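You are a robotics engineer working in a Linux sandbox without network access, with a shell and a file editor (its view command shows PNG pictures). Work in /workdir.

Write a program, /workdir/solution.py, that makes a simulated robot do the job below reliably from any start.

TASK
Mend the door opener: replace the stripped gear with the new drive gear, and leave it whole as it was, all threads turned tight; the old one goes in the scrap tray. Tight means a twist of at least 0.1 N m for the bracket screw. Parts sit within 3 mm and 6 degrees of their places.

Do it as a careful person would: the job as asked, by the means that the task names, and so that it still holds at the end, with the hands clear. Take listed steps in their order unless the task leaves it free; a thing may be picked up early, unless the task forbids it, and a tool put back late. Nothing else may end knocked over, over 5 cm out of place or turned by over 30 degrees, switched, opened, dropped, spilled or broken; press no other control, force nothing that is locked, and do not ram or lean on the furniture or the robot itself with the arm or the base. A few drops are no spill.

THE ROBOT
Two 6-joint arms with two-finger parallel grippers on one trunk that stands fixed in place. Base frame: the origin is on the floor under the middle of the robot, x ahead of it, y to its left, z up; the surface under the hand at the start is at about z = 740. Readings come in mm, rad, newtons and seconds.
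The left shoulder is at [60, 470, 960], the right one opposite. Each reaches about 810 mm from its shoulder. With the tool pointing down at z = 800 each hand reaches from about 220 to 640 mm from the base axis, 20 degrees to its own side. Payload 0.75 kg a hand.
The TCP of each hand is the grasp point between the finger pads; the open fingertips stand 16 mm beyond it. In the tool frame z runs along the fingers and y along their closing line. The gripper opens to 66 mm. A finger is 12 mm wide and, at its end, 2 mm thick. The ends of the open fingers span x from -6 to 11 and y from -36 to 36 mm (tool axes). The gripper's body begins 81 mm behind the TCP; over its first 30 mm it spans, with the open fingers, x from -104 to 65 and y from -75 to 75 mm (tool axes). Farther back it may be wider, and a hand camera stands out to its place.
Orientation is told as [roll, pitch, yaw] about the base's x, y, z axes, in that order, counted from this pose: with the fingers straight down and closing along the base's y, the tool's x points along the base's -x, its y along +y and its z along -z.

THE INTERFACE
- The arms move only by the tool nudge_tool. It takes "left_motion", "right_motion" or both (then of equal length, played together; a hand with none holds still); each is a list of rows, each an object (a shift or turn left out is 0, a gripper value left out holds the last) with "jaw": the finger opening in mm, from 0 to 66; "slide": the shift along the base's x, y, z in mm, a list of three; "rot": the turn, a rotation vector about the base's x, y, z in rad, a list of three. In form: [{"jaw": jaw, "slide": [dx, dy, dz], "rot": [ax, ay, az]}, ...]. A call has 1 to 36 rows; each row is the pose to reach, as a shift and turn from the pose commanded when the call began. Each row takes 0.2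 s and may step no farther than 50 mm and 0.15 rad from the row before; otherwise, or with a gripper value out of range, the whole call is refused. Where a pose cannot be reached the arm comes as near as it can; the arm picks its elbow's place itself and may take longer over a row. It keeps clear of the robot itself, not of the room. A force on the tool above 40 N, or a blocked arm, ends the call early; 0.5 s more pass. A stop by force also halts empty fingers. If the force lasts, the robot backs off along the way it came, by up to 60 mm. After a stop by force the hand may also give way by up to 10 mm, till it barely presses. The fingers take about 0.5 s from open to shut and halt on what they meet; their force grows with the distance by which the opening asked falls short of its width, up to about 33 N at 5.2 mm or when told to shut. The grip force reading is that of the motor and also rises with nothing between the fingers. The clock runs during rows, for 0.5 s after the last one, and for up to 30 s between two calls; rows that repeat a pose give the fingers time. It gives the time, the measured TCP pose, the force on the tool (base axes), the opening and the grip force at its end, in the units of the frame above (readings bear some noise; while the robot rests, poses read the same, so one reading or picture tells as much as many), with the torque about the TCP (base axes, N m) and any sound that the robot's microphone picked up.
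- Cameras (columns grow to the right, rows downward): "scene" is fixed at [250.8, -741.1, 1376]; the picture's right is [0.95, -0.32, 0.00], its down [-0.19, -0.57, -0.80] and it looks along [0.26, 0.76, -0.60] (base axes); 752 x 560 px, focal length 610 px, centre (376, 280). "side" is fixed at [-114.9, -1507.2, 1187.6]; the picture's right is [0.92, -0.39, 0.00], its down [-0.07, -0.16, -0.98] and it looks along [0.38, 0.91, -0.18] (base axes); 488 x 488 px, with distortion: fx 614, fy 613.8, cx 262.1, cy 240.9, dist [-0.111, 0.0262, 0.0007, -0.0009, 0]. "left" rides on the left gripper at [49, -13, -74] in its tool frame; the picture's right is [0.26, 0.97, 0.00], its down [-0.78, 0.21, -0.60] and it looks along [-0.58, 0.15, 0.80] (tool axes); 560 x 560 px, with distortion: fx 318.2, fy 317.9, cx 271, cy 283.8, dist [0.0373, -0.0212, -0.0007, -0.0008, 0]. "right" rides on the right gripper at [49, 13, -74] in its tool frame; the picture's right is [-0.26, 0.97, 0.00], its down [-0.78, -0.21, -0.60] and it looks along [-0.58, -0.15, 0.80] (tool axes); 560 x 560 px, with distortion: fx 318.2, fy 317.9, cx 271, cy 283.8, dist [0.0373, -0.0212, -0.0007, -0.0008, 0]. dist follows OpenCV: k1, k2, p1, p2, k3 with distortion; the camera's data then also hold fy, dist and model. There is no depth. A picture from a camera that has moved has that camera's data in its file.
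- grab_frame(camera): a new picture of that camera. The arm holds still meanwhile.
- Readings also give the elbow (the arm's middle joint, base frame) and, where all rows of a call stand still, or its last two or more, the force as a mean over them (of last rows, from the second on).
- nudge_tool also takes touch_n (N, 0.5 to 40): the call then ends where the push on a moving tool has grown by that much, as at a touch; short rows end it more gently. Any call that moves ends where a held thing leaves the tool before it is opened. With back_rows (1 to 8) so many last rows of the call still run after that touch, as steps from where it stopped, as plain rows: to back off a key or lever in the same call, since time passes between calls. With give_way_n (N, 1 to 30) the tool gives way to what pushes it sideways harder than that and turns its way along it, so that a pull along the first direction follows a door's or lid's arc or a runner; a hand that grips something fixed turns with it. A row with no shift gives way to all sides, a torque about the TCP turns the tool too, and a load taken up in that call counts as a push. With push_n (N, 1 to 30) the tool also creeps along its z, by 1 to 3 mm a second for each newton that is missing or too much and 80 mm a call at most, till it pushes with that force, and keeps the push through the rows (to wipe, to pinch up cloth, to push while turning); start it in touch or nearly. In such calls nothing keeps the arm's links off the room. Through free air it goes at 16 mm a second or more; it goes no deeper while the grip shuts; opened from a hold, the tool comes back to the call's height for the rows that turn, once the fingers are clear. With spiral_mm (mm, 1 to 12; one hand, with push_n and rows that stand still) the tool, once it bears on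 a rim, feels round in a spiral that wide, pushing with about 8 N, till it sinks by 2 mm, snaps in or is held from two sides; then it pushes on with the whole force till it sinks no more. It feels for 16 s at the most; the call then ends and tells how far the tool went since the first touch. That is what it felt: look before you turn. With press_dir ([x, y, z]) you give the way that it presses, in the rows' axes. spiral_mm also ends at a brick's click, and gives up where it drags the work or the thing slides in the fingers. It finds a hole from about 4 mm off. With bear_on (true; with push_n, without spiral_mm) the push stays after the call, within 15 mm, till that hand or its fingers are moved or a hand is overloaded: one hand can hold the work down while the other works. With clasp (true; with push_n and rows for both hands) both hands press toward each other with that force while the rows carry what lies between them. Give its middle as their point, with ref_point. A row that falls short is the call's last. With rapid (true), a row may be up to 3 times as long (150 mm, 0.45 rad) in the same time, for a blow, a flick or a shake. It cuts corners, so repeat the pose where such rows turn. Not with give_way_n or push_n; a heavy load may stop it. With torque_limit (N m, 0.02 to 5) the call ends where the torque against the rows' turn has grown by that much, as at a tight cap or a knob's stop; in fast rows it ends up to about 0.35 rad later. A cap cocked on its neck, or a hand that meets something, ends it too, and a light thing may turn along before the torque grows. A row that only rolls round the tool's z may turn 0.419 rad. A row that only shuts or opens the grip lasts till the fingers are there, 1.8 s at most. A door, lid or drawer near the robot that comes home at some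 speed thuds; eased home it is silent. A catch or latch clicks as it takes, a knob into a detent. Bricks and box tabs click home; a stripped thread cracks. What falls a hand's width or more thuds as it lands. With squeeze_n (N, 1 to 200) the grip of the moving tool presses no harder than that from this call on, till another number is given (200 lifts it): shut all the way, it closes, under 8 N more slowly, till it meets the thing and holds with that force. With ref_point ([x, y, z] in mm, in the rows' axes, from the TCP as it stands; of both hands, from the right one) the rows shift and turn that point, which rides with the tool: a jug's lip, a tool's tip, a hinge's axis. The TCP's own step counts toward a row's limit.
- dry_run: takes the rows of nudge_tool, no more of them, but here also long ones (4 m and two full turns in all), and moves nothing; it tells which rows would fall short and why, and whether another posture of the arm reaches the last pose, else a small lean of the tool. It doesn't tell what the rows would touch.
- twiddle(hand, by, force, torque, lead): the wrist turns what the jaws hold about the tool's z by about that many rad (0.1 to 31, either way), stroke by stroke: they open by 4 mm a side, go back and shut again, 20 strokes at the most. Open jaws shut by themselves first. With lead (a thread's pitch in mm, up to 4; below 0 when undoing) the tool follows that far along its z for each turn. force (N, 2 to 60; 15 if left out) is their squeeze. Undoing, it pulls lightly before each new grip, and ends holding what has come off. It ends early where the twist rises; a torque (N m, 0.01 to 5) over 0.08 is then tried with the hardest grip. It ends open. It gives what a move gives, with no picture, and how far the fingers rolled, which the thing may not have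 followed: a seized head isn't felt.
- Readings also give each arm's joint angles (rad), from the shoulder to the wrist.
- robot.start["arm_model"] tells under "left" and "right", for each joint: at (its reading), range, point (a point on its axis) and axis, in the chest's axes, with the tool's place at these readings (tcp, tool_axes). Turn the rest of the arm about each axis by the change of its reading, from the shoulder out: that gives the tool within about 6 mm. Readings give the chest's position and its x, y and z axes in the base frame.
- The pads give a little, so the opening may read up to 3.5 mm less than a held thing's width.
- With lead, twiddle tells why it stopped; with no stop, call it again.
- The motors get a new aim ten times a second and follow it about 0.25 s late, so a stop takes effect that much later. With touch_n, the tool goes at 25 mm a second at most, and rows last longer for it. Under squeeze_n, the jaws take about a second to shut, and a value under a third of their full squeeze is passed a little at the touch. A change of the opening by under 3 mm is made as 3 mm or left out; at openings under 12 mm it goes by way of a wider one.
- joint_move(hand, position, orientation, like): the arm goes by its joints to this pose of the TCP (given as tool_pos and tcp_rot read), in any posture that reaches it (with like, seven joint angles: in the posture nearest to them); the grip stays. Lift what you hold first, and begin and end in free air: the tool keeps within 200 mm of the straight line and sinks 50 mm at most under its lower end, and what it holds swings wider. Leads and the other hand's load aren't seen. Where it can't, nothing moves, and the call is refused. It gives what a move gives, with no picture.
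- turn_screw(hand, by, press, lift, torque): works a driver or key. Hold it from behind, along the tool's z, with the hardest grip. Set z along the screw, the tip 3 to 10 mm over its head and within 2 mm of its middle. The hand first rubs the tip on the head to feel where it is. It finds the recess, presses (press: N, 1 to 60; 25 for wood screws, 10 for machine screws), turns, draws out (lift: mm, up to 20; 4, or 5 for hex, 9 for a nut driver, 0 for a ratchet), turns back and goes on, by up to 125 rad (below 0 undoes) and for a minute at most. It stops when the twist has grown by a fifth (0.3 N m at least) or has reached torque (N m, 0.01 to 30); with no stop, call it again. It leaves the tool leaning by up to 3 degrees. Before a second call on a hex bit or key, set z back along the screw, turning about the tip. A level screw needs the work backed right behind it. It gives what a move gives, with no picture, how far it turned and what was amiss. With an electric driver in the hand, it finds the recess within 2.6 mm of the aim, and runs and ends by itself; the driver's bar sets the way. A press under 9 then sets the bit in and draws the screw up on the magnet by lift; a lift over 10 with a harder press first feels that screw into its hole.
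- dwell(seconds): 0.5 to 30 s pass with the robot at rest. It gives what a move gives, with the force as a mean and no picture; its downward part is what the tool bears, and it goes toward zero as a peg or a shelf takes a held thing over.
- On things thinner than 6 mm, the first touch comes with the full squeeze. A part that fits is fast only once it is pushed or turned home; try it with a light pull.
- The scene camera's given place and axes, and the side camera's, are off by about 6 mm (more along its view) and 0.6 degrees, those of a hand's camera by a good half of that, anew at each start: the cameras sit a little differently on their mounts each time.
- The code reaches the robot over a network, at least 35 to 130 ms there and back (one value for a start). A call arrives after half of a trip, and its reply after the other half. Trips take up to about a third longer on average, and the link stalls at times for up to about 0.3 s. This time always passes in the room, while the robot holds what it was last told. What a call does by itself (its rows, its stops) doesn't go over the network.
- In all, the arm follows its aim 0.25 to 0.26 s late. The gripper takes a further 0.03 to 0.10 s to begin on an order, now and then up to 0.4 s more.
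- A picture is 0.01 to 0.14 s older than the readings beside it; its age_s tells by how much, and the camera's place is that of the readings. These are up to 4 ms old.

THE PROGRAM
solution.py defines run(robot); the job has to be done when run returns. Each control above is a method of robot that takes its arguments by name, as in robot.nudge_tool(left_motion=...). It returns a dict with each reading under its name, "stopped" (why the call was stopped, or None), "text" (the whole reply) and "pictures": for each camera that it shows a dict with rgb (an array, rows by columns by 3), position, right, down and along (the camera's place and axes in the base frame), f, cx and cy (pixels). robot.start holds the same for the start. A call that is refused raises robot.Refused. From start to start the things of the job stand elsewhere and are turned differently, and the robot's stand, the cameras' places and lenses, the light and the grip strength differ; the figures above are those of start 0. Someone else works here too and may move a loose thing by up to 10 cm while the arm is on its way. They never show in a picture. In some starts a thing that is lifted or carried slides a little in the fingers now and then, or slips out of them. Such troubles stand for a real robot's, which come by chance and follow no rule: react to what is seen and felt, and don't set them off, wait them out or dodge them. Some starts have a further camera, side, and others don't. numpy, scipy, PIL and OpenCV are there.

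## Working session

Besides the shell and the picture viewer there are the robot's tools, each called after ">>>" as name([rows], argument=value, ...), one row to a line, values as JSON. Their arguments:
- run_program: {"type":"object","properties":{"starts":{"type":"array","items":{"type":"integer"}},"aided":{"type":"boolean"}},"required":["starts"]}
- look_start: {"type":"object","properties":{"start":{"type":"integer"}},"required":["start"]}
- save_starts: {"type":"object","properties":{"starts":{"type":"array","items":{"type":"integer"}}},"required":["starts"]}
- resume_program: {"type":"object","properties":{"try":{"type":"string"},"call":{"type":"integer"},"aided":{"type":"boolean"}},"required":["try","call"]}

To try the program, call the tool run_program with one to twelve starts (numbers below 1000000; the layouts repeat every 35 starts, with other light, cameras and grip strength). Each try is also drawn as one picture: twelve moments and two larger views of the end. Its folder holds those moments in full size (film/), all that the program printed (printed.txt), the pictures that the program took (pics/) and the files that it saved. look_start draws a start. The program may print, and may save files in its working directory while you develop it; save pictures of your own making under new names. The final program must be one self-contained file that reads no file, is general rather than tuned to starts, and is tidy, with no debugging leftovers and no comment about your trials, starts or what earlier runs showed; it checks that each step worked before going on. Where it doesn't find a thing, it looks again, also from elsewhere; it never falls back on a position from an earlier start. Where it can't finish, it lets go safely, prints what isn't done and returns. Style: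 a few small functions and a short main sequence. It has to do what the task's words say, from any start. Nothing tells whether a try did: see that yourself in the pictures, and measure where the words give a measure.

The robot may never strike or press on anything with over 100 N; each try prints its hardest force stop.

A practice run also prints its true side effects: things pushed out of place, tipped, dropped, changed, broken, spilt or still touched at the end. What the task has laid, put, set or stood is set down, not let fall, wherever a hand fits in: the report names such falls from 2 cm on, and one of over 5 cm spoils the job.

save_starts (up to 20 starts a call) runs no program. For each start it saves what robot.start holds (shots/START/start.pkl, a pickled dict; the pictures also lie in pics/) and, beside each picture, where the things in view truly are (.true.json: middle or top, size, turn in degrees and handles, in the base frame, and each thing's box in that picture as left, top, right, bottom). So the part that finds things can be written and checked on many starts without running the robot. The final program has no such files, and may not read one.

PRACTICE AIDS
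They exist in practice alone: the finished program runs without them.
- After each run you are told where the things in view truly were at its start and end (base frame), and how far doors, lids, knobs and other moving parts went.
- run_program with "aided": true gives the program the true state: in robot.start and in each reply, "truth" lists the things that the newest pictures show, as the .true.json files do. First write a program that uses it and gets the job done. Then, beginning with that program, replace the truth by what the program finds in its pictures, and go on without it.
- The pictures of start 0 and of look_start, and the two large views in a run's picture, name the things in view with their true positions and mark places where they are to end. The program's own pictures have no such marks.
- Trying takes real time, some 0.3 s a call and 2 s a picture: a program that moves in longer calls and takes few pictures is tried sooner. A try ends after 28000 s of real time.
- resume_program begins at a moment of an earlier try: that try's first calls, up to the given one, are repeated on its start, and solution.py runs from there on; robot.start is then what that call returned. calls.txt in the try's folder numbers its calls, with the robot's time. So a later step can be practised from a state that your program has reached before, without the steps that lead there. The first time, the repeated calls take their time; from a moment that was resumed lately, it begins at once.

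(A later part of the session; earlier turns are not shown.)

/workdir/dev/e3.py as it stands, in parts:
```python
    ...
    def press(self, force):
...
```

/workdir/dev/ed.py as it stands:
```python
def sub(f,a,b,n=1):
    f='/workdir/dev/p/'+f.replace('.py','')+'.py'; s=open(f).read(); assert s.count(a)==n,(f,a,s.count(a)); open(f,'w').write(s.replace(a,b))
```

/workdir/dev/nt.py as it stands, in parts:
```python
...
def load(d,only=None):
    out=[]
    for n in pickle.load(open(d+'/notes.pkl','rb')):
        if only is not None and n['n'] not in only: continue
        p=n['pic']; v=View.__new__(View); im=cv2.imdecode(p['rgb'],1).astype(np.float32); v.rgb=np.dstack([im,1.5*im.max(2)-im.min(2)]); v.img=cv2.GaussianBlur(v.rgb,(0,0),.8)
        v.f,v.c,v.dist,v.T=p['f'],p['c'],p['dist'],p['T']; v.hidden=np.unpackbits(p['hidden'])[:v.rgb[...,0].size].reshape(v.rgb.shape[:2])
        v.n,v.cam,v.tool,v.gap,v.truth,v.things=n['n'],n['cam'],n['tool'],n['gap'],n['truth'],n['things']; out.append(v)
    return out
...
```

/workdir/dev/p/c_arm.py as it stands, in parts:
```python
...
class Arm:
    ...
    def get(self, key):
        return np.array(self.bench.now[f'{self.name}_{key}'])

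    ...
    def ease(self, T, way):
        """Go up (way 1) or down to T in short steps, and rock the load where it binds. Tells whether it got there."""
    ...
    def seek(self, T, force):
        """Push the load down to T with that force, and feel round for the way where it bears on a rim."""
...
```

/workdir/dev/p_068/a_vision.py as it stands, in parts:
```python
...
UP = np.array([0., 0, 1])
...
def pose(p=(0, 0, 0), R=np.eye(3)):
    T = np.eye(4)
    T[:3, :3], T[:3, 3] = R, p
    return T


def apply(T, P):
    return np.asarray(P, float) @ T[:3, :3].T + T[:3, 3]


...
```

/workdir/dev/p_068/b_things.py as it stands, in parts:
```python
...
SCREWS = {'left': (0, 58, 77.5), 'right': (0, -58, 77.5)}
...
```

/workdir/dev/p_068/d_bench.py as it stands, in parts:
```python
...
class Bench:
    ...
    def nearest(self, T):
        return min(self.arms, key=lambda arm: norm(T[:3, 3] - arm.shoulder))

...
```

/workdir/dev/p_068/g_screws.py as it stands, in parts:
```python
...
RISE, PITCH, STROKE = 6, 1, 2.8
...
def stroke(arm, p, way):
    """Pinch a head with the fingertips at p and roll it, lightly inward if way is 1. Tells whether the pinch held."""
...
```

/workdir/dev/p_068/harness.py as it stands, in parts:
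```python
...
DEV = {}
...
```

```bash
cd /workdir/dev; python3 sm.py 70; for s in 120 106 109 127 137; do echo $s; grep -A1 "seek\|landed\|pressed" ../runs/070_start$s/say.txt | awk '/seek/{print prev; print; s=1} /\*/{if(s)print; s=0} {prev=($3=="landed")?$0:""}' | grep . | sed 's/  */ /g' | cut -c1-150; done | head -120
```

```text
070_start106 ## end 14 rocks  sweeps 0
    [1] 51 the shaft cap does not go down x3
070_start109 ## end 14 rocks 2:2 10:1 11:1 sweeps 0
    [1] 72 the shaft cap does not go down; [2] 109 SLIP; [2] 110 the shaft cap is not in the hand
070_start120 ## end 14 rocks  sweeps 0
070_start127 ## end 14 rocks  sweeps 0
070_start137 ## FAILED in rocks 9:42 sweeps 0
    [1] 68 the shaft cap does not go down x2; [8] 419 SLIP; [9] 537 the bracket does not come up x4; [9] 642 FORCE; [9] 646 the bracket does not come up; [9] 669 FORCE x2; [9] 676 the bracket does not come up; [9] 699 FORCE; [9] 703 the bracket does not come up; [9]  Failed: the bracket does not come up
120
 57 84 landed [ 0.4 0.25 -2.34] [-3. 3.7 1.1] 8
 58 86 seek [-0.43 -0.27 -1. ] [-3.5 4.5 -1.8] it sank and bears again, or is held from two sides; the comm snap
 59 87 * shaft cap [400.0, 60.0, 851.0] -89.00 1
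 89 125 landed [ 1.32 -1.22 -2.47] [-4.8 3.9 0.9] 6
 90 132 seek [-0.18 -0.58 -1.27] [-4.4 5.7 -3.1] it sank and bears again, or is held from two sides; the comm snap
 91 132 * shaft cap [400.0, 60.0, 851.0] -88.00 1
 146 210 landed [-0.26 -0.49 -3.14] [ 1.6 -1.2 2.5] 5
 147 214 seek [-0.15 -0.19 8.03] [-2.5 3.5 -1.9] it sank and bears again, or is held from two sides; the comm None
 149 218 seek [-0.33 -0.23 0.22] [-4.5 5.8 -1.5] it sank and bears again, or is held from two sides; the comm None
 150 219 * chain sprocket [400.0, 60.0, 834.0] -87.00 4
 187 269 landed [ 0.28 0.17 -2.65] [-4.5 5.9 3.7] 10
 188 274 seek [ 0.81 -1.33 16.91] [-5.1 4.9 -2.4] it sank and bears again, or is held from two sides; the comm None
 190 285 seek [-1.13 0.73 -0.56] [-4.5 5.4 -0.6] it sank and bears again, or is held from two sides; the comm None
 191 286 * chain sprocket [400.0, 60.0, 834.0] -87.00 0
 466 723 landed [ 1.48 -1.65 -0.29] [ 1.8 -2.3 0.8] 9
 467 733 seek [-0.51 2.18 0.49] [-2.6 3.7 -2.3] it sank and bears again, or is held from two sides; the comm None
 468 734 * bearing bracket [400.0, 60.0, 819.0] -90.00 1
 503 783 landed [-0.8 0.51 -2.75] [-2.5 2.6 3.3] 6
 504 795 seek [0.48 1.4 0.07] [-3.5 4.7 -0.4] it sank and bears again, or is held from two sides; the comm None
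 505 796 * bearing bracket [400.0, 59.0, 819.0] -90.00 0
 580 906 landed [ 0.75 -1.93 -1. ] [-1.7 1.5 0.6] 12
 581 918 seek [0.14 0.93 2.12] [ 0.4 -2.1 2.9] None
 582 919 * stripped gear [400.0, 60.0, 791.0] -91.00 2
 621 976 landed [-0.15 0.84 -2.71] [-3.2 3.7 1.5] 12
 622 999 seek [-1.38 1.78 0.21] [ 9.9 -10.7 1.3] None
 623 1000 * stripped gear [400.0, 60.0, 789.0] -91.00 1
106
 48 66 landed [ 2.03 1.13 -1.01] [-0.9 -0.4 0.9] 3
 49 76 seek [2.22 2.1 1.34] [-2.3 -2.2 4.3] : it sank and bears again, or is held from two sides; the com None
 50 77 * shaft cap [452.0, -89.0, 854.0] -96.00 19
 73 108 landed [ 1.5 1.37 -0.85] [0.8 1.8 2.9] 12
 74 125 seek [0.58 0.63 0.6 ] [ 6.9 9. 10.9] None
 75 126 * shaft cap [451.0, -89.0, 853.0] -98.00 14
 89 146 landed [-0.32 0.03 -2.61] [-0.7 -1.7 2.2] 3
 90 153 seek [0.82 1.74 2.16] [-6.9 -5.5 -0.9] : it sank and bears again, or is held from two sides; the com None
 91 153 * shaft cap [451.0, -89.0, 856.0] -97.00 17
 138 218 landed [ 0.01 0.85 -1.26] [-5.3 -5.6 0.2] 14
 139 221 seek [ 0. 0.63 -0.92] [1.8 3.3 4.2] : it sank and bears again, or is held from two sides; the com snap
 140 222 * shaft cap [450.0, -90.0, 851.0] -99.00 2
 169 259 landed [-0.55 -0.04 -2.77] [-1.3 0.2 2.4] 5
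 170 261 seek [ 0.17 0.59 -0.82] [-7.8 -7.8 -4.5] : it sank and bears again, or is held from two sides; the com snap
 171 262 * shaft cap [450.0, -90.0, 851.0] -99.00 0
 225 337 landed [-0.14 0.23 -2.72] [-2.8 -2.6 1.7] 5
 226 356 seek [-1.66 -0.44 -0.74] [13.8 13.1 7.4] None
 227 357 * chain sprocket [450.0, -90.0, 834.0] -98.00 0
 267 408 landed [ 0.62 0.7 -1.66] [-5.6 -4.3 -0.4] 17
 268 414 seek [0.24 0.87 0.2 ] [4.8 4.9 5.1] : it sank and bears again, or is held from two sides; the com None
 269 415 * chain sprocket [450.0, -90.0, 834.0] -98.00 1
 547 865 landed [ 0.1 0.7 -0.82] [-2.7 -2. -0.3] 7
 548 872 seek [0.6 1.02 0.15] [1.6 3.2 3.3] : it sank and bears again, or is held from two sides; the com None
 549 873 * bearing bracket [450.0, -90.0, 819.0] -89.00 0
 589 929 landed [ 1.46 1.04 -1.43] [-3.6 -3. -1.3] 9
 590 938 seek [ 0.04 -0.77 0.33] [4.6 5.4 1.8] : it sank and bears again, or is held from two sides; the com None
 591 939 * bearing bracket [450.0, -90.0, 819.0] -90.00 0
 659 1042 landed [ 1.58 1.44 -2.5 ] [-3.1 -3.4 0.2] 8
 660 1064 seek [-0.92 -1.05 1.41] [16.8 17.7 -1.8] None
 661 1065 * stripped gear [449.0, -90.0, 789.0] -90.00 2
 703 1126 landed [ 0.8 0.76 -1.91] [-2.2 -1.4 1.8] 11
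 704 1148 seek [-0.59 -1.25 0.92] [17.2 18. -1.2] None
 705 1149 * stripped gear [450.0, -90.0, 789.0] -91.00 1
109
 69 98 landed [ 0.37 1.34 -1.06] [-1. 0.7 1.3] 12
 70 103 seek [ 1.32 -1.94 -0.82] [ 0. -1.2 4.8] it sank and bears again, or is held from two sides; the comm None
 71 104 * shaft cap [351.0, 59.0, 852.0] -91.00 8
 92 133 landed [ 0.16 -0.2 0.09] [ 1. -1.3 2.5] 10
 93 146 seek [-0.6 0.42 -1.12] [ 0.4 -1.3 3.4] it sank and bears again, or is held from two sides; the comm snap
 94 147 * shaft cap [350.0, 60.0, 851.0] -90.00 0
 155 224 landed [ 1.54 -1.81 -1.13] [-1.4 2.4 1.6] 18
 156 231 seek [ 0.33 -1.02 -2.44] [-0.6 0. 2.3] it sank and bears again, or is held from two sides; the comm snap
 157 232 * shaft cap [350.0, 60.0, 851.0] -91.00 0
 217 318 landed [ 0.25 0.58 -1.04] [-2.1 2. 1.6] 10
 218 325 seek [-0.31 -0.52 -0.67] [ 2. -4.4 2.5] it sank and bears again, or is held from two sides; the comm None
 219 326 * chain sprocket [350.0, 60.0, 834.0] -90.00 0
 252 369 landed [ 1.69 -0.83 -1.78] [-0.6 2.2 1.4] 8
 253 388 seek [ 1.24 -2.02 -0.36] [-0.1 -0.2 13.3] None
 254 389 * chain sprocket [350.0, 59.0, 834.0] -90.00 0
 523 822 landed [-0.13 1.75 -2.45] [-3.4 3.7 -1.1] 11
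 524 827 seek [ 0.64 -1.13 0.53] [0.2 0.2 2.6] it sank and bears again, or is held from two sides; the comm None
 525 828 * bearing bracket [350.0, 59.0, 819.0] -90.00 0
 575 896 landed [ 0.97 -1.94 0.24] [-0.2 -1.2 0.8] 20
 576 906 seek [-0.34 0.36 0.79] [ 0.7 -2. 1.7] it sank and bears again, or is held from two sides; the comm None
 577 906 * bearing bracket [350.0, 59.0, 819.0] -90.00 1
 651 1024 landed [ 2.18 -1.02 -1.04] [0.8 0.1 3.4] 10
 652 1035 seek [0.19 0.76 3.79] [ 0.7 -2.3 3.1] None
 653 1036 * stripped gear [350.0, 60.0, 792.0] -87.00 3
 689 1088 landed [ 1.29 -0.19 -1.34] [-1.6 1.8 1. ] 10
 690 1111 seek [-0.51 1.48 0.54] [ 9. -10.2 0.3] None
 691 1112 * stripped gear [350.0, 60.0, 789.0] -86.00 0
127
 44 64 landed [ 0.16 0.02 -2.4 ] [-2.1 -1.1 2. ] 7
 45 69 seek [-0. 0.22 -1.03] [0.6 1.9 5.3] : it sank and bears again, or is held from two sides; the com snap
 46 69 * shaft cap [450.0, -140.0, 851.0] -90.00 0
 76 108 landed [-0.19 0.66 -2.75] [-3.6 -3.2 0.3] 7
 77 111 seek [ 0.61 0.63 -1.78] [0.8 1.4 5.6] : it sank and bears again, or is held from two sides; the com snap
 78 112 * shaft cap [450.0, -140.0, 851.0] -91.00 2
 137 194 landed [-0.8 -0.47 -0.23] [-2.9 -1.7 1.2] 10
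 138 200 seek [-0.16 0.35 0.23] [1. 1.3 3.7] : it sank and bears again, or is held from two sides; the com None
 139 201 * chain sprocket [450.0, -140.0, 834.0] -92.00 3
 178 251 landed [ 0.63 0.64 -0.73] [ 0. -2. 1.4] 16
 179 270 seek [-0.98 -0.97 -0.8 ] [ 7.2 6.4 10. ] None
 180 271 * chain sprocket [450.0, -140.0, 834.0] -101.00 1
 467 727 landed [ 0.2 -0.07 0.35] [-1.8 -1.5 -0.2] 13
 468 736 seek [ 0.99 1.43 -0.4 ] [-0.8 0.2 5.1] : it sank and bears again, or is held from two sides; the com None
 469 736 * bearing bracket [450.0, -139.0, 819.0] -90.00 0
 510 793 landed [0.92 0.53 1.09] [-0.2 0. 0.3] 14
 511 813 seek [ 0.67 -0.67 -0.57] [-3.2 1.6 9. ] None
 512 814 * bearing bracket [450.0, -141.0, 819.0] -89.00 0
 585 923 landed [ 1.92 1.43 -0.13] [-0.7 -0.3 1.1] 11
 586 934 seek [ 0.96 1.06 17.26] [-3.3 -3.1 4.8] None
 588 954 seek [-0.24 -0.1 0.43] [-4.5 -1.7 12.2] None
 589 955 * stripped gear [449.0, -140.0, 789.0] -89.00 1
 629 1011 landed [ 1.41 0.89 -1.82] [-2.1 -1.3 2.5] 11
 630 1024 seek [ 0.69 -0.71 1.19] [2.6 3. 2.1] None
 631 1025 * stripped gear [450.0, -140.0, 790.0] -89.00 2
137
 65 98 landed [ 1.03 -2.36 -0.66] [ 1.1 -1.4 2.9] 7
 66 110 seek [ 0.75 -1.69 -1.53] [ 1.1 -1. 5.7] it sank and bears again, or is held from two sides; the comm None
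 67 111 * shaft cap [451.0, 59.0, 852.0] -82.00 8
 84 134 landed [ 1.08 -0.43 -0.11] [-0.1 -0.1 2.5] 6
```

```bash
cd /workdir/dev; grep -v "land\|locate\|route" ../runs/070_start137/say.txt | awk '$1>=250 && $1<=560' | sed 's/  */ /g' | grep -v "\* bracket screw\| head " | cut -c1-170 | head -70; python3 - <<'E'
import pickle
last=None
for n,name,kw,rep in pickle.load(open('/workdir/runs/070_start137/log.pkl','rb')):
    t=[(t['centre'],t['yaw'],t['tilt']) for t in rep.get('truth',[]) if 'bracket' in t['name']]
    if 505<=n<=540 and t!=last: print(n,t,rep['left_tool_pos'],rep['left_ft_force'])
    last=t
E
```

```text
 252 394 spot on shaft sprocket [-0.47 -0.09 0.11] [0.02 0.02 0. ] 0.85
 252 394 * chain sprocket [450.0, 60.0, 833.0] -83.00 0
 255 398 pinched sprocket [ 0.05 -0.23 0.51] 22.2 [ 7.2 -7.6 2.7]
 256 400 ease [ -0.43 -0.21 -38.39] [ 1.2 -1.3 -5.2]
 257 402 ease [ -0.22 -0.09 -27.89] [ 2.4 -2.1 -5.2]
 258 404 ease [ -0.73 0.54 -16.8 ] [ 2.5 -1.9 -3.8]
 259 406 ease [-0.42 0.34 -5.57] [-0.7 0.5 -5. ]
 260 408 ease [ 0.15 -0.15 2.24] [ 11. -11.1 -0.8]
 265 415 in hand sprocket [ 0.17 -0.08 -0.27] [0.09 1.06 0. ] 0.93 at [294.02 -4.27 770.32] 22.2
 265 415 * chain sprocket [295.0, -4.0, 779.0] -100.00 0
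 266 417 ease [ 0.5 -0.66 17.5 ] [-0.8 0.2 1.7]
 267 419 ease [ 0.34 -0.55 5.48] [ 1. -0.7 2.4]
 268 421 ease [-0.37 0.28 0.13] [-4. 8.6 5.7]
 269 422 pressed [ 0.09 -0.63 0.24] [-4.5 9.2 9.1]
 269 422 * chain sprocket [295.0, -4.0, 749.0] -100.00 0
 273 427 spot sprocket [-0.27 -0.24 1.05] [ 0.14 0.05 146.58] 0.74
 273 427 * chain sprocket [295.0, -4.0, 748.0] -100.00 0
 273 427 ## 7 undo the left screw
 300 462 stroke [ 0.64 0. -0.56] [ 0.88 -0.85 -0.02] [-6.9 7.4 12.2] 9.5
 318 490 stroke [-0.34 0.07 -0.77] [ 0.25 0.2 -0.12] [-7.2 5. 9.2] 9.5
 328 509 stroke [ 0.9 0.11 -0.61] [ 0.72 -0.34 -0.27] [-5.3 4.1 11.4] 9.5
 338 527 stroke [ 0.28 -0.17 -0.55] [ 0.53 -0.19 -0.01] [ 0.1 0. 11.5] 9.5
 357 554 stroke [ 0.09 -0.36 -0.11] [0.65 0.27 0.22] [-6.6 6.6 11.1] 9.5
 367 572 stroke [ 1.04 -1.12 0.18] [ 1.27 -0.47 0.2 ] [-5.3 4.3 9.3] 9.5
 375 588 stroke [-0.12 0.09 -0.47] [ 0.96 0.58 -0.07] [ 1.3 -0.1 13.3] 9.5
 387 609 stroke [ 0.1 -0.32 0.24] [0.7 0.31 0.05] [ 0.8 -0.8 10.8] 9.5
 395 618 ## 8 undo the right screw
 419 656 STOPPED stopped in row 18 (right hand): the held thing left the tool; the commanded pose is now the measured one [442.95 0.8 836.55] 0.0
 420 657 stroke [0.04 0.21 1.63] [-1.65 2.68 4.45] [-3.7 -4.3 -0.3] 0.0
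 445 689 stroke [0.47 0.05 1.37] [ 1.52 -0.08 2.35] [-6.4 -8.3 9.3] 9.0
 456 709 stroke [ 0.4 -0.05 1.07] [0.77 0.07 1.16] [-3. -3.8 7.4] 9.5
 465 725 stroke [ 0.09 -0.73 1.13] [ 0.23 -0.26 1.12] [-7.1 -8.4 2.9] 9.5
 477 746 stroke [-0.36 -0.52 1.49] [ 0.09 -0.28 0.76] [-1.3 -1.8 6.3] 9.5
 493 768 stroke [1.06 0.57 1.78] [1.19 0.23 1.93] [5. 5.9 6.5] 9.5
 503 787 stroke [-0.2 -0.03 0.86] [ 0.56 -0.06 1.21] [-2.9 -4.4 5.3] 9.5
 511 795 ## 9 again bracket
 511 795 choose bracket left cost 9.64 tilt 0.00 [450. 58. 812.] -0.77 30 [450. 58. 812.] -0.77 30
 517 806 spot on shaft bracket [-0.53 0.12 -0.07] [-0.09 0.02 -0.59] 0.91
 517 806 * bearing bracket [449.0, 60.0, 818.0] -91.00 0
 521 813 pinched bracket [ 0.11 -0.09 -1.26] 39.8 [ 2.5 -1.8 0.5]
 522 815 ease [ -0.11 0.32 -66.98] [ 5.9 -7.6 -9. ]
 523 819 rock [ -0.49 0.31 -61.94] [ 10.5 -10.6 -6.7]
 524 821 ease [ -0.27 0.41 -57.46] [ -0.9 1.9 -18.6]
 525 823 ease [ -0.16 0.51 -57.16] [ 2.6 -3.8 -18.9]
 526 826 rock [ -0.13 0.92 -56.05] [ 4.8 -4.4 -18.5]
 527 828 ease [ -0.05 1.02 -54.47] [ 3.3 -4.3 -20.8]
 528 832 rock [ -0.05 1.11 -54.25] [ -0.5 1.3 -20.6]
 529 834 ease [ -0.04 1.12 -54.16] [ 0.6 -0.9 -22. ]
 530 838 rock [ -0.14 1.11 -53.94] [ -1.5 1.2 -22.8]
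 531 840 ease [ -0.01 1.2 -54.26] [ 1.9 -0.7 -20.7]
 532 844 rock [ -0.02 1.31 -54.05] [ -1.4 2.6 -24.5]
 533 846 ease [ -0.04 1.31 -53.96] [ -0.9 1.6 -23.3]
 534 849 rock [ -0.13 1.32 -53.76] [ -4.4 4.4 -25.5]
 535 851 ease [0.73 0.72 1.62] [ 3.3 -3.2 10.4]
 537 856 MISSED the bracket does not come up
 540 861 choose bracket left cost 9.64 tilt 0.00 [450. 58. 812.] -0.77 30 [450. 58. 812.] -0.77 30
 544 868 spot on shaft bracket [-0. -0.04 0.13] [-0.1 0. -0.03] 0.93
 544 868 * bearing bracket [450.0, 60.0, 818.0] -90.00 0
 547 873 pinched bracket [ 0.09 -0.75 -0.54] 39.8 [ 7.6 -7.9 2.8]
 548 875 ease [ -1. -0. -62.8] [ 2.1 -2.7 -10.1]
 549 877 ease [ -1.21 -0.21 -59.79] [ 15.3 -15.3 -10.3]
 550 881 rock [ -1.07 0.1 -56.57] [ -5.7 6.1 -20.1]
 551 883 ease [ -0.98 0.41 -54.9 ] [ 1.3 -2.5 -20.8]
 552 887 rock [ -1.07 0.6 -54.46] [ -3.3 3. -24.4]
 553 888 ease [ -1.28 1.21 -52.98] [ -2.2 1.8 -23.9]
 554 892 rock [ -1.15 1.3 -52.76] [ 2.6 -2. -19.1]
 555 894 ease [ -1.14 1.31 -52.48] [ 3.8 -5.1 -20.2]
 556 898 rock [ -0.85 1.1 -52.68] [ 1.6 -1.5 -21.2]
 557 900 ease [ -0.97 1.32 -51.8 ] [ -5.2 4.6 -26.6]
 558 904 rock [ -0.93 1.4 -51.66] [ -4.8 4.7 -27.3]
521 [([450.0, 60.0, 819.0], -91.0, 0), ([450.0, 118.0, 817.0], -78.0, 0), ([450.0, 2.0, 817.0], -130.0, 0)] [451.7, 61.7, 825.0] [2.5, -1.8, 0.5]
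522 [([450.0, 61.0, 822.0], -91.0, 0), ([450.0, 118.0, 817.0], -78.0, 0), ([450.0, 2.0, 817.0], -130.0, 0)] [451.5, 62.1, 828.3] [5.9, -7.6, -9.0]
523 [([450.0, 60.0, 826.0], -91.0, 4), ([450.0, 118.0, 823.0], -78.0, 4), ([450.0, 2.0, 817.0], -130.0, 0)] [451.1, 62.1, 833.3] [10.5, -10.6, -6.7]
524 [([450.0, 60.0, 831.0], -91.0, 7), ([450.0, 118.0, 830.0], -78.0, 7), ([450.0, 2.0, 817.0], -130.0, 0)] [451.3, 62.2, 837.8] [-0.9, 1.9, -18.6]
525 [([450.0, 60.0, 831.0], -91.0, 7), ([450.0, 118.0, 830.0], -78.0, 7), ([450.0, 2.0, 817.0], -129.0, 0)] [451.4, 62.3, 838.1] [2.6, -3.8, -18.9]
526 [([450.0, 60.0, 831.0], -90.0, 7), ([450.0, 118.0, 831.0], -77.0, 7), ([450.0, 2.0, 817.0], -129.0, 0)] [451.4, 62.7, 839.2] [4.8, -4.4, -18.5]
527 [([450.0, 60.0, 832.0], -90.0, 8), ([450.0, 118.0, 832.0], -77.0, 8), ([450.0, 2.0, 817.0], -129.0, 0)] [451.5, 62.8, 840.8] [3.3, -4.3, -20.8]
535 [([450.0, 60.0, 819.0], -90.0, 0), ([450.0, 118.0, 817.0], -80.0, 0), ([450.0, 2.0, 817.0], -129.0, 0)] [452.3, 62.5, 827.9] [3.3, -3.2, 10.4]
536 [([450.0, 60.0, 818.0], -90.0, 0), ([450.0, 118.0, 817.0], -80.0, 0), ([450.0, 2.0, 817.0], -129.0, 0)] [452.4, 62.2, 827.8] [5.6, -4.8, 1.4]
```

```bash
cd /workdir/dev; grep -A2 " head " ../runs/070_start137/say.txt | awk '$1>=395 && $1<=560' | grep "head\|\*" | sed 's/  */ /g' | cut -c1-120; cat g3.py; python3 g3.py 70 | cut -c1-200;  python3 g3.py 68 | grep -A9 "137\|107" | cut -c1-200
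```

```text
 395 618 head [0.15 0.23 5.95] 1.00 True
 395 618 * bracket screw [450.0, 118.0, 817.0] -79.00 0
 395 618 * bracket screw [450.0, 2.0, 811.0] -90.00 0
 406 636 head [-0.11 -0.24 0.79] 1.00 True
 406 636 * bracket screw [450.0, 118.0, 817.0] -79.00 0
 406 636 * bracket screw [450.0, 2.0, 811.0] -90.00 0
 409 640 head [-0.14 -0.4 1.05] 1.00 True
 409 640 * bracket screw [450.0, 118.0, 817.0] -79.00 0
 409 640 * bracket screw [450.0, 2.0, 811.0] -90.00 0
 426 662 head [-0.03 -0.1 1.31] 1.00 True
 426 662 * bracket screw [450.0, 118.0, 817.0] -79.00 0
 426 662 * bracket screw [450.0, 2.0, 812.0] 141.00 0
 429 666 head [-0.09 -0.24 1.49] 1.00 True
 429 666 * bracket screw [450.0, 118.0, 817.0] -79.00 0
 429 666 * bracket screw [450.0, 2.0, 812.0] 141.00 0
 482 751 head [0.01 0.24 4.77] 1.00 True
 482 751 * bracket screw [450.0, 118.0, 817.0] -78.00 0
 482 751 * bracket screw [450.0, 2.0, 815.0] -40.00 0
 485 754 head [-0. -0.23 5.59] 1.00 True
 485 754 * bracket screw [450.0, 118.0, 817.0] -78.00 0
 485 754 * bracket screw [450.0, 2.0, 815.0] -40.00 0
 508 792 head [0.01 0.31 5.95] 1.00 True
 508 792 * bracket screw [450.0, 118.0, 817.0] -78.00 0
 508 792 * bracket screw [450.0, 2.0, 817.0] -130.00 0
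 511 795 head [ 0.14 -0.35 7.31] 1.00 True
 511 795 * bracket screw [450.0, 118.0, 817.0] -78.00 0
 511 795 * bracket screw [450.0, 2.0, 817.0] -130.00 0
"""strokes: turn of the screw per stroke"""
import pickle,glob,sys,re,numpy as np
for run in sys.argv[1:]:
  for d in sorted(glob.glob(f'/workdir/runs/{int(run):03d}_*')):
    L=pickle.load(open(d+'/log.pkl','rb')); out=[]; prev=None; last=None
    for i,n,kw,r in L:
        h='left' if 'left_motion' in kw else 'right'; m=kw.get(h+'_motion',[])
        if len(m)>12 and m[0].get('jaw')==0 and 'truth' in r and prev:
            p=np.array(prev[h+'_tool_pos'][:2]); f=lambda r:min((t for t in r['truth'] if t['name']=='bracket screw'),key=lambda t:np.hypot(*(np.array(t['centre'][:2])-p)),default=None)
            a,b=f(prev),f(r)
            if a and b:
                way=1 if kw['squeeze_n']<100 else -1; key=(way,round(a['centre'][1]/20))
                if key!=last: out.append(f"\n   {h[0]}{'+' if way>0 else '-'} {a['centre'][2]-800:.0f}:"); last=key
                out.append(f"{(way*(a['yaw']-b['yaw'])+20)%360-20:.0f}"+(f"!{b['centre'][2]-800:.0f}" if r['stopped'] else ''))
        if 'left_tool_pos' in r: prev=r
    print(d[-8:],' '.join(out).replace('\n',' |'))
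start106  |   r- 11: 324 320 320 316 322 328 323 310  |   r- 11: 312 322 321 313 322 320 320 317
start109  |   l- 11: 306 323 311 321 309 321 314 319  |   l- 11: 298 324 309 323 311 319 316
start120  |   l- 11: 311 320 308 322 313 318 315 324  |   l- 11: 309 316 314 317 309 319 315 318
start127  |   r- 11: 312 321 315 318 314 317 316 320  |   r- 11: 310 318 315 317 317 314 317 322
start137  |   l- 11: 316 320 315 318 315 316 315 316  |   r- 11: 231!12 312 316 320 310 320 309
start107  |   l- 11: 309 316 315 317 313 316 313 -14!17 0!17 0!17 0!17 0!17 0!17 312 307  |   l- 11: 311 312 309 318 312 317 312  |   l+ 17: 312 303 320 311 325 302 295 0!11  |   l+ 17: 304 323 310 32
start109  |   l- 11: 306 322 313 321 320 315 322 320  |   l- 11: 307 320 316 315 320 320 317  |   l+ 17: 302 297 297 305 292 311 306 58  |   l+ 17: 319 318 314 316 313 316 270 -3!11
start110  |   l- 11: 307 317 314 316 309 320 316 312  |   r- 11: 320 318 311 318 307 319 312 318  |   r+ 17: 307 316 308 321 308 321 283 -1!11  |   l+ 17: 306 319 310 316 315 321 277 3!11
start111  |   l- 11: 317 317 319 318 316 319 317 322  |   r- 11: 319 318 313 317 314 317 314 317  |   r+ 17: 320 317 313 321 312 321 264 2!11  |   l+ 17: 312 303 317 313 320 312 289 4!11
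start120  |   l- 11: 318 317 312 318 312 318 307 318  |   l- 11: 309 317 303 322 312 321 314 316
start127  |   r- 11: 319 318 318 315 318 316 318 319  |   r- 11: 303 320 317 317 317 316 318 318  |   r+ 17: 313 310 295 309 316 309 313 -4!11  |   r+ 17: 314 316 312 315 302 301 304 4 5!11
start128  |   l- 11: 309 319 319 313 321 321 320 314 328  |   r- 11: 285 308 314 308 313 312 314 314  |   r+ 17: 314 318 311 319 310 320 277 1!11  |   l+ 17: 313 309 313 306 320 309 312 1!11
start130  |   r- 11: 318 316 316 316 316 316 315 317  |   r- 11: 315 315 314 314 314 315 314 316  |   r+ 17: 311 315 304 323 309 321 284 7 0!11  |   r+ 17: 306 321 310 320 308 321 278 4!11
start131  |   l- 11: 319 319 320 317 322 321 319 321 228  |   r- 11: 318 318 307 319 308 318 314  |   r+ 17: 301 306 298 301 305 319 306 29!11  |   l+ 17: 311 307 301 300 316 310 303 24
start137  |   l- 11: 321 319 311 318 315 316 317 318  |   r- 11: 324 309 316 321 310 319  |   l- 17: 298!17 320 316  |   r- 16: 308 322  |   r+ 17: 321 319 306 318 313 321 271 318!11  |   l+ 17: 314 3
```

```bash
cd /workdir/dev; cat > e4.py <<'E'
from ed import sub
sub('g_screws','''    The head's height halfway tells how many strokes are left; one more is added to be sure.
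    """
    seated = apply(bench.opener.T, SCREWS[name])
    arm, finished = bench.nearest(pose(seated)), False
''','''    The head's height and the strokes so far tell how many are left; one more is added to be sure.
    """
    seated = apply(bench.opener.T, SCREWS[name])
    arm, gone, finished = bench.nearest(pose(seated)), 0, False
''')
sub('g_screws','''        left = max(height if way > 0 else RISE - height, 0)
''','''        left = max(height if way > 0 else RISE - min(height, gone), 0)
''')
sub('g_screws','''        strokes = 4 if left > 4.5 else int(left / PITCH * np.pi / STROKE) + 2
        held = all(stroke(arm, seated - UP, way) for _ in range(strokes))
        finished = left <= 4.5 and (held or way > 0)
''','''        strokes = 4 if left > 4.5 else int(left / LEAD) + 2
        held = next((k for k in range(strokes) if not stroke(arm, seated - UP, way)), strokes)
        gone, finished = gone + held * LEAD, left <= 4.5 and (held == strokes or way > 0)
''')
sub('g_screws','''RISE, PITCH, STROKE = 6, 1, 2.8
''','''RISE, PITCH, STROKE = 6, 1, 2.8
LEAD = PITCH * STROKE / np.pi
''')
sub('f_carry','''        arm.seek(hand, 20 if snaps else 7)
    else:
        arm.ease(hand, -1)
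        arm.press(7)
''','''        arm.seek(hand)
    else:
        arm.ease(hand, -1)
    arm.press(25 if snaps else 7)
''')
sub('c_arm','''    def seek(self, T, force):
        """Push the load down to T with that force, and feel round for the way where it bears on a rim."""
''','''    def seek(self, T):
        """Push the load lightly down to T, and feel round for the way where it bears on a rim."""
''')
sub('c_arm','push_n=force','push_n=6')
E
python3 e4.py
cat > x_ins.py <<'E'
class Rnd:
    def __getitem__(self,k):
        a=np.random.default_rng(DEV['n']).uniform(0,6.28); return 1.8*np.array([np.cos(a),np.sin(a),0])
SHIFTS=Rnd()
plain_plan=plan
def plan(bench):
    p=plain_plan(bench); again=lambda part:[('again '+part.name,refit,part)]*5
    return p[:1]+again(bench.cap)
E
python3 mp.py x=x_ins
```

```text
(no output)
```

>>> run_program(starts=[106,109,137,128], aided=true)

```text
start 106: the program ran to its end; ended at 290 s after 217 calls; force stops 0; side effects: none; picture: runs/071_start106/film.png
truly, at the start (base frame, mm): new drive gear middle [377.0, 179.0, 755.0], turned -69.0 degrees; bearing bracket middle [450.0, -90.0, 818.0], turned -90.0 degrees; chain sprocket middle [450.0, -90.0, 833.0], turned -90.0 degrees; bracket screw middle [450.0, -32.0, 811.0], turned -90.0 degrees; bracket screw middle [450.0, -148.0, 811.0], turned -90.0 degrees; shaft cap middle [450.0, -90.0, 851.0], turned -90.0 degrees; stripped gear middle [450.0, -90.0, 789.0], turned -90.0 degrees; scrap tray inside top [601.0, -303.0, 744.0], turned 0.0 degrees; cross screwdriver middle [458.0, -364.0, 848.0], turned -91.0 degrees; screw block middle [437.0, -304.0, 775.0], turned -73.0 degrees; scrap tray middle [601.0, -303.0, 754.0], turned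 -90.0 degrees
truly, at the end (base frame, mm): new drive gear middle [377.0, 179.0, 755.0], turned -69.0 degrees; bearing bracket middle [450.0, -90.0, 818.0], turned -90.0 degrees; chain sprocket middle [450.0, -90.0, 833.0], turned -91.0 degrees; bracket screw middle [450.0, -32.0, 811.0], turned -90.0 degrees; bracket screw middle [450.0, -148.0, 811.0], turned -90.0 degrees; shaft cap middle [450.0, -90.0, 851.0], turned -99.0 degrees; stripped gear middle [450.0, -90.0, 789.0], turned -90.0 degrees; scrap tray inside top [601.0, -303.0, 744.0], turned 0.0 degrees; screw block middle [437.0, -304.0, 775.0], turned -73.0 degrees; cross screwdriver middle [458.0, -364.0, 848.0], turned -91.0 degrees; scrap tray middle [601.0, -303.0, 754.0], turned -90.0 degrees; leaflet middle [817.0, -170.0, 873.0], turned -82.0 degrees
 217   290 ## end 6 cpu 14.58

start 109: the program ran to its end; ended at 526 s after 366 calls; force stops 0; side effects: none; picture: runs/071_start109/film.png
truly, at the start (base frame, mm): new drive gear middle [366.0, 326.0, 755.0], turned 27.0 degrees; bearing bracket middle [350.0, 60.0, 818.0], turned -90.0 degrees; chain sprocket middle [350.0, 60.0, 833.0], turned -90.0 degrees; bracket screw middle [350.0, 118.0, 811.0], turned -90.0 degrees; bracket screw middle [350.0, 2.0, 811.0], turned -90.0 degrees; shaft cap middle [350.0, 60.0, 851.0], turned -90.0 degrees; stripped gear middle [350.0, 60.0, 789.0], turned -90.0 degrees; scrap tray inside top [466.0, -116.0, 744.0], turned 13.0 degrees; cross screwdriver middle [315.0, -286.0, 848.0], turned -118.0 degrees; screw block middle [323.0, -224.0, 775.0], turned -100.0 degrees; scrap tray middle [466.0, -116.0, 754.0], turned -77.0 degrees; leaflet middle [698.0, 137.0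, 873.0], turned -90.0 degrees
truly, at the end (base frame, mm): new drive gear middle [366.0, 326.0, 755.0], turned 27.0 degrees; bearing bracket middle [350.0, 60.0, 818.0], turned -90.0 degrees; chain sprocket middle [350.0, 60.0, 833.0], turned -90.0 degrees; bracket screw middle [350.0, 118.0, 811.0], turned -90.0 degrees; bracket screw middle [350.0, 2.0, 811.0], turned -90.0 degrees; shaft cap middle [350.0, 60.0, 851.0], turned -90.0 degrees; stripped gear middle [350.0, 60.0, 789.0], turned -90.0 degrees; scrap tray inside top [466.0, -116.0, 744.0], turned 13.0 degrees; cross screwdriver middle [315.0, -286.0, 848.0], turned -118.0 degrees; scrap tray middle [466.0, -116.0, 754.0], turned -77.0 degrees; screw block middle [323.0, -224.0, 775.0], turned -100.0 degrees; leaflet middle [698.0, 137.0, 873.0], turned -90.0 degrees
 366   526 ## end 6 cpu 20.89

start 137: the program ran to its end; ended at 355 s after 247 calls; force stops 0; side effects: none; picture: runs/071_start137/film.png
truly, at the start (base frame, mm): new drive gear middle [612.0, 176.0, 755.0], turned 76.0 degrees; bearing bracket middle [450.0, 60.0, 818.0], turned -90.0 degrees; chain sprocket middle [450.0, 60.0, 833.0], turned -90.0 degrees; bracket screw middle [450.0, 118.0, 811.0], turned -90.0 degrees; bracket screw middle [450.0, 2.0, 811.0], turned -90.0 degrees; shaft cap middle [450.0, 60.0, 851.0], turned -90.0 degrees; stripped gear middle [450.0, 60.0, 789.0], turned -90.0 degrees; scrap tray inside top [674.0, -151.0, 744.0], turned -35.0 degrees; cross screwdriver middle [349.0, -235.0, 848.0], turned -121.0 degrees; screw block middle [360.0, -173.0, 775.0], turned -103.0 degrees; scrap tray middle [674.0, -151.0, 754.0], turned -125.0 degrees
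truly, at the end (base frame, mm): new drive gear middle [612.0, 176.0, 755.0], turned 76.0 degrees; bearing bracket middle [450.0, 60.0, 818.0], turned -90.0 degrees; chain sprocket middle [450.0, 60.0, 833.0], turned -90.0 degrees; bracket screw middle [450.0, 118.0, 811.0], turned -90.0 degrees; bracket screw middle [450.0, 2.0, 811.0], turned -90.0 degrees; shaft cap middle [450.0, 60.0, 851.0], turned -83.0 degrees; stripped gear middle [450.0, 60.0, 789.0], turned -90.0 degrees; scrap tray inside top [674.0, -151.0, 744.0], turned -35.0 degrees; cross screwdriver middle [349.0, -235.0, 848.0], turned -121.0 degrees; screw block middle [360.0, -173.0, 775.0], turned -103.0 degrees; scrap tray middle [674.0, -151.0, 754.0], turned -125.0 degrees; leaflet middle [828.0, 179.0, 873.0], turned -83.0 degrees
 247   355 ## end 6 cpu 17.20

start 128: the program ran to its end; ended at 361 s after 246 calls; force stops 0; side effects: none; picture: runs/071_start128/film.png
truly, at the start (base frame, mm): new drive gear middle [505.0, 149.0, 755.0], turned 157.0 degrees; bearing bracket middle [350.0, -40.0, 818.0], turned -90.0 degrees; chain sprocket middle [350.0, -40.0, 833.0], turned -90.0 degrees; bracket screw middle [350.0, 18.0, 811.0], turned -90.0 degrees; bracket screw middle [350.0, -98.0, 811.0], turned -90.0 degrees; shaft cap middle [350.0, -40.0, 851.0], turned -90.0 degrees; stripped gear middle [350.0, -40.0, 789.0], turned -90.0 degrees; scrap tray inside top [496.0, -286.0, 744.0], turned -14.0 degrees; cross screwdriver middle [325.0, -303.0, 848.0], turned -111.0 degrees; screw block middle [325.0, -240.0, 775.0], turned -93.0 degrees; scrap tray middle [496.0, -286.0, 754.0], turned -104.0 degrees; leaflet middle [709.0, -2.0, 873.0], turned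 -87.0 degrees
truly, at the end (base frame, mm): new drive gear middle [505.0, 149.0, 755.0], turned 157.0 degrees; bearing bracket middle [350.0, -40.0, 818.0], turned -90.0 degrees; chain sprocket middle [350.0, -40.0, 833.0], turned -90.0 degrees; bracket screw middle [350.0, 18.0, 811.0], turned -90.0 degrees; bracket screw middle [350.0, -98.0, 811.0], turned -90.0 degrees; shaft cap middle [350.0, -40.0, 851.0], turned -84.0 degrees; stripped gear middle [350.0, -40.0, 789.0], turned -90.0 degrees; scrap tray inside top [496.0, -286.0, 744.0], turned -14.0 degrees; screw block middle [325.0, -240.0, 775.0], turned -93.0 degrees; cross screwdriver middle [325.0, -303.0, 848.0], turned -111.0 degrees; scrap tray middle [496.0, -286.0, 754.0], turned -104.0 degrees; leaflet middle [709.0, -2.0, 873.0], turned -87.0 degrees
 246   361 ## end 6 cpu 16.63
```

```bash
cd /workdir/dev; python3 sm.py 71; for s in 106 109 137 128; do echo $s; grep -A1 "seek\|pressed" ../runs/071_start$s/say.txt | awk '/seek/{printf "%s seek %s %s %s ", $1, $4,$5,$6; s=1} /pressed/{printf "| pressed %s %s %s %s %s %s %s", $4,$5,$6,$7,$8,$9,$10} /\*/{if(s)print " *",$6,$7,$8,$10; s=0} ' | cut -c1-170; done | head -60
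```

```text
071_start106 ## end 6 rocks  sweeps 0
071_start109 ## end 6 rocks 3:3 4:1 5:6 sweeps 0
    [3] 113 SLIP; [3] 114 the shaft cap is not in the hand; [3] 132 SLIP; [3] 133 the shaft cap is not in the hand; [4] 180 SLIP; [4] 181 the shaft cap is not in the hand; [5] 245 SLIP; [5] 246 the shaft cap is not in the hand; [5] 263 SLIP; [5] 264 the shaft cap is not in the hand; [5] 283 SLIP; [5] 284 the shaft cap is not in the hand; [5] 301 SLIP; [5] 302 the shaft cap is not in the hand; [5] 319 SLIP; [5] 320 the shaft cap is not in the hand
071_start128 ## end 6 rocks 2:1 3:1 sweeps 0
    [2] 77 SLIP; [2] 78 the shaft cap is not in the hand; [3] 128 SLIP; [3] 129 the shaft cap is not in the hand
071_start137 ## end 6 rocks 1:1 sweeps 0
    [1] 76 the shaft cap does not go down
106
55 seek [0.88 1.32 0.39] | pressed [ 0.8 1.51 -1.03] [-5.4 -5.8 16.8] * [450.0, -89.0, 851.0] 3
94 seek [-0.08 0.56 -0.45] | pressed [-0.27 0.47 -0.35] [-6.2 -6.5 -5.1]  * [450.0, -90.0, 851.0] 1
137 seek [0.42 0.79 1.24] | pressed [ 0.82 1. -0.59] [ 0.6 0.9 * [450.0, -90.0, 851.0] 3
176 seek [ 0.01 0.43 | pressed [-0.09 0.42 -0.5 ] [-1.4 -1.8 -2.2] * [450.0, -90.0, 851.0] 1
212 seek [ 0.1 0.62 | pressed [ 0. 0.63 -0.06] [-2.1 -3.4 -2. * [450.0, -90.0, 851.0] 1
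109
66 seek [-0.05 -0.36 -0.29] | pressed [-0.07 -0.44 -0.17] [-1.9 2.9 -2.4]  * [350.0, 60.0, 851.0] 0
99 seek [ 0.22 -0.68 | pressed [ 0.12 -0.68 -0.88] [-2.2 2.5 -2.3] * [350.0, 60.0, 851.0] 2
166 seek [-1.38 0.72 4.34] | pressed [-1.38 0.82 4.34] [-2.5 2.3 -2.9]  * [350.0, 60.0, 851.0] 0
227 seek [ 0.53 -1.21 | pressed [ 0.54 -1.23 1.07] [-3.9 4.4 13.6] * [350.0, 59.0, 851.0] 4
357 seek [-2.11 1.68 7.2 359 seek [-2.28 2.08 6.43] 361 seek [-2.83 3.08 6.54] | pressed [-2.93 2.86 6.45] [-3.5 3.9 -6.1]  * [350.0, 60.0, 851.0] 0
137
64 seek [ 1.81 -1.84 | pressed [ 2.28 -2.7 -1.06] [-10.8 11.4 26.2] * [451.0, 59.0, 852.0] 9
99 seek [-0.17 -0.09 -0.33] | pressed [ 0.9 -0.86 -1.65] [-9.3 10.2 23.5] * [451.0, 59.0, 851.0] 4
139 seek [ 0.65 -1.05 | pressed [ 0.73 -0.76 -1.07] [ 1.6 -1.6 * [450.0, 60.0, 851.0] 3
174 seek [-0.23 -0.68 -0.64] | pressed [-0.33 -0.57 -0.65] [ 2.8 -4. 1.1] * [450.0, 60.0, 851.0] 1
205 seek [ 0.71 -1.26 | pressed [ 0.22 -0.85 -0.72] [ 0.3 -1.8 * [450.0, 60.0, 851.0] 3
242 seek [ 0.46 -0.43 | pressed [ 0.27 -0.42 -0.98] [-8. 7.9 -9.2] * [450.0, 60.0, 851.0] 2
128
61 seek [ 0.82 0.83 | pressed [ 0.82 0.83 -0.38] [1.7 1.9 2. * [350.0, -40.0, 851.0] 1
114 seek [ 0.38 0.55 | pressed [ 0.39 0.55 -0.44] [ 1. -0.1 * [350.0, -40.0, 851.0] 2
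168 seek [ 0.74 1.21 | pressed [ 0.54 1.12 -1.18] [-2. -4.3 -1.9] * [350.0, -39.0, 851.0] 3
204 seek [-0.28 0.26 0.03] | pressed [ 0.12 0.76 -0.85] [ 0.9 0.8 * [350.0, -40.0, 851.0] 2
241 seek [ 0.29 0.66 | pressed [ 0.19 0.66 -0.72] [1.2 0.6 0.2] * [350.0, -40.0, 851.0] 1
```

```bash
cd /workdir/dev; grep -h "pinched\|ease\|rock\|STOPPED\|in hand\|##" ../runs/071_start109/say.txt | sed 's/  */ /g; s/stopped in.*measured one//' | cut -c1-130 | head -75; grep -c "" ../runs/071_start109/say.txt;  for r in 57 59 64 68; do python3 sm.py $r | grep -o "\[1\] [^;]*"; done
```

```text
 0 0 ## 0 find the things
 36 53 ## 1 again shaft cap
 45 68 pinched shaft cap [-0.53 0.22 -0.84] 22.4 [-3.3 3.8 0.3]
 46 70 ease [ 0.07 -0.38 -23.52] [ 4.4 -5.8 -2.5]
 47 72 ease [ -0.9 0.65 -14.14] [-0.8 -1.2 -3.6]
 48 74 ease [-0.79 0.76 -4. ] [ 1.4 -1.1 -4.3]
 54 81 in hand shaft cap [0.14 0.04 0.4 ] [-0.01 0.02 -0. ] 1.00 at [346.81 59.74 867.83] 22.4
 71 105 ## 2 again shaft cap
 79 115 pinched shaft cap [ 0.1 -0.57 0.73] 22.4 [ 3.9 -5. 3. ]
 80 116 ease [ -1.18 1.69 -21.81] [-0.1 -0.7 -4.7]
 81 118 ease [ -1.06 1.31 -10.51] [ 0.3 -0.2 -3.9]
 82 120 ease [-1.05 1.34 0.74] [ 0.3 -0.4 -4.7]
 88 128 in hand shaft cap [-0.37 0.02 0.44] [-0.01 -0.11 0. ] 0.89 at [345.5 59.92 867.61] 22.4
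 104 151 ## 3 again shaft cap
 111 159 pinched shaft cap [-0.24 0.18 0.99] 22.4 [-1.8 2.1 3.8]
 112 161 ease [ -1.5 1.6 -29.89] [ 2.8 -4.2 -18.6]
 113 163 STOPPED  [349.29 55.82 883.2 ] 0.0
 114 163 rock [ 0.86 -1.05 -13.81] [ 0.5 -0.4 -0.4]
 130 184 pinched shaft cap [-0.68 0.22 0.03] 22.4 [-4.4 5.2 2.6]
 131 186 ease [ -1.66 1.45 -31.72] [ 2.5 -3.3 -20. ]
 132 188 STOPPED  [348.55 56.04 880.28] 0.0
 133 188 rock [ 0.59 -1.41 -16.32] [ 4.2 -6.3 0.4]
 148 208 pinched shaft cap [-0.04 -0.54 0.7 ] 22.4 [-2.1 2. 1.5]
 149 210 ease [ -1.34 0.79 -31.17] [ 3.2 -4.2 -20.4]
 150 214 rock [-0.45 -0.61 -8.28] [-5.3 6.1 -1.5]
 151 216 ease [-0.7 0.39 -0.64] [-5.1 6.5 -1.2]
 157 223 in hand shaft cap [-0.44 -0.37 1. ] [ 0.04 -0.42 0. ] 0.51 at [346.45 59.8 867.94] 22.1
 171 244 ## 4 again shaft cap
 178 252 pinched shaft cap [-0.47 0.08 0.99] 22.4 [-0.6 -0.9 7.1]
 179 254 ease [ -1.55 1.2 -30.67] [ 2.4 -5. -19.2]
 180 255 STOPPED  [349.25 55.55 882.15] 0.0
 181 256 rock [ 1.1 -1.62 -14.46] [ 0.8 -0.4 -0.7]
 198 278 pinched shaft cap [ 0.41 -0.96 0.15] 22.4 [ 3.5 -6.1 2.9]
 199 280 ease [ -1.13 0.91 -22.38] [ 1.1 -2.2 -4.1]
 200 282 ease [ -1.12 1.27 -11.46] [ 0.2 -0.1 -4.2]
 201 284 ease [-0.45 0.84 -0.02] [ 1.6 -1.3 -5.3]
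 207 292 in hand shaft cap [-1.41 -0.07 1.57] [ 0. -1. 0.] 0.82 at [345.74 60.56 865.66] 22.4
 236 329 ## 5 again shaft cap
 243 337 pinched shaft cap [-0.22 -0.16 0.99] 22.4 [-2. 2.2 2.3]
 244 339 ease [ -1.22 0.88 -31.18] [ 3.1 -5. -20.1]
 245 340 STOPPED  [349.52 55.5 881.72] 0.0
 246 341 rock [ 1.24 -1.66 -15.1 ] [0.6 0. 0.2]
 261 361 pinched shaft cap [-0.2 -0.19 0.96] 22.4 [-1.5 1.5 4. ]
 262 363 ease [ -0.79 0.45 -31.87] [ 6.1 -9.4 -21.1]
 263 365 STOPPED  [348.68 56.01 881.22] 0.0
 264 365 rock [ 0.43 -1.16 -15.78] [ 0. -0.6 0.1]
 280 386 pinched shaft cap [ 0.31 -0.67 0.56] 22.4 [ 4.2 -5.9 2. ]
 281 388 ease [ -1.35 1.23 -29.24] [ 1. -2.1 -17.2]
 282 390 ease [ -1.64 1.74 -27.36] [ 1.2 -3.6 -17.6]
 283 392 STOPPED  [349.94 54.99 885.12] 0.0
 284 392 rock [ 1.69 -2.18 -11.88] [ 0.3 0. -0.2]
 299 412 pinched shaft cap [-0. -0.21 0.11] 22.4 [-0.3 -1.5 5.8]
 300 414 ease [ -0.79 0.72 -32.04] [ 3.1 -5.9 -20.9]
 301 417 STOPPED  [350.03 54.35 886.44] 0.0
 302 418 rock [ 1.79 -2.82 -10.56] [-1.5 1.2 -1.5]
 317 437 pinched shaft cap [-0.27 -0.08 1.18] 22.4 [-2.3 3. 3.2]
 318 439 ease [ -1.13 0.35 -31.46] [ 3.9 -5.8 -21. ]
 319 440 STOPPED  [349.26 55.73 881.55] 0.0
 320 441 rock [ 0.91 -1.42 -14.55] [ 0.4 -1.3 0.9]
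 336 462 pinched shaft cap [-0.3 0.05 -0.75] 22.4 [-2.3 2.9 4. ]
 337 464 ease [ -1.19 1.1 -32.7 ] [ 3.4 -6.2 -20.3]
 338 468 rock [ 0.2 0.02 -10.49] [-3.8 5.6 -1.3]
 339 470 ease [-0.87 1.64 0.17] [-2.1 3.9 -3. ]
 345 477 in hand shaft cap [ 1.47 -0.33 1.43] [ 0.03 0.06 -0. ] 0.58 at [345.45 61.27 868.17] 21.8
 366 526 ## end 6 cpu 20.89
336
```

```bash
cd /workdir/dev; python3 mp.py
```

```text
(no output)
```

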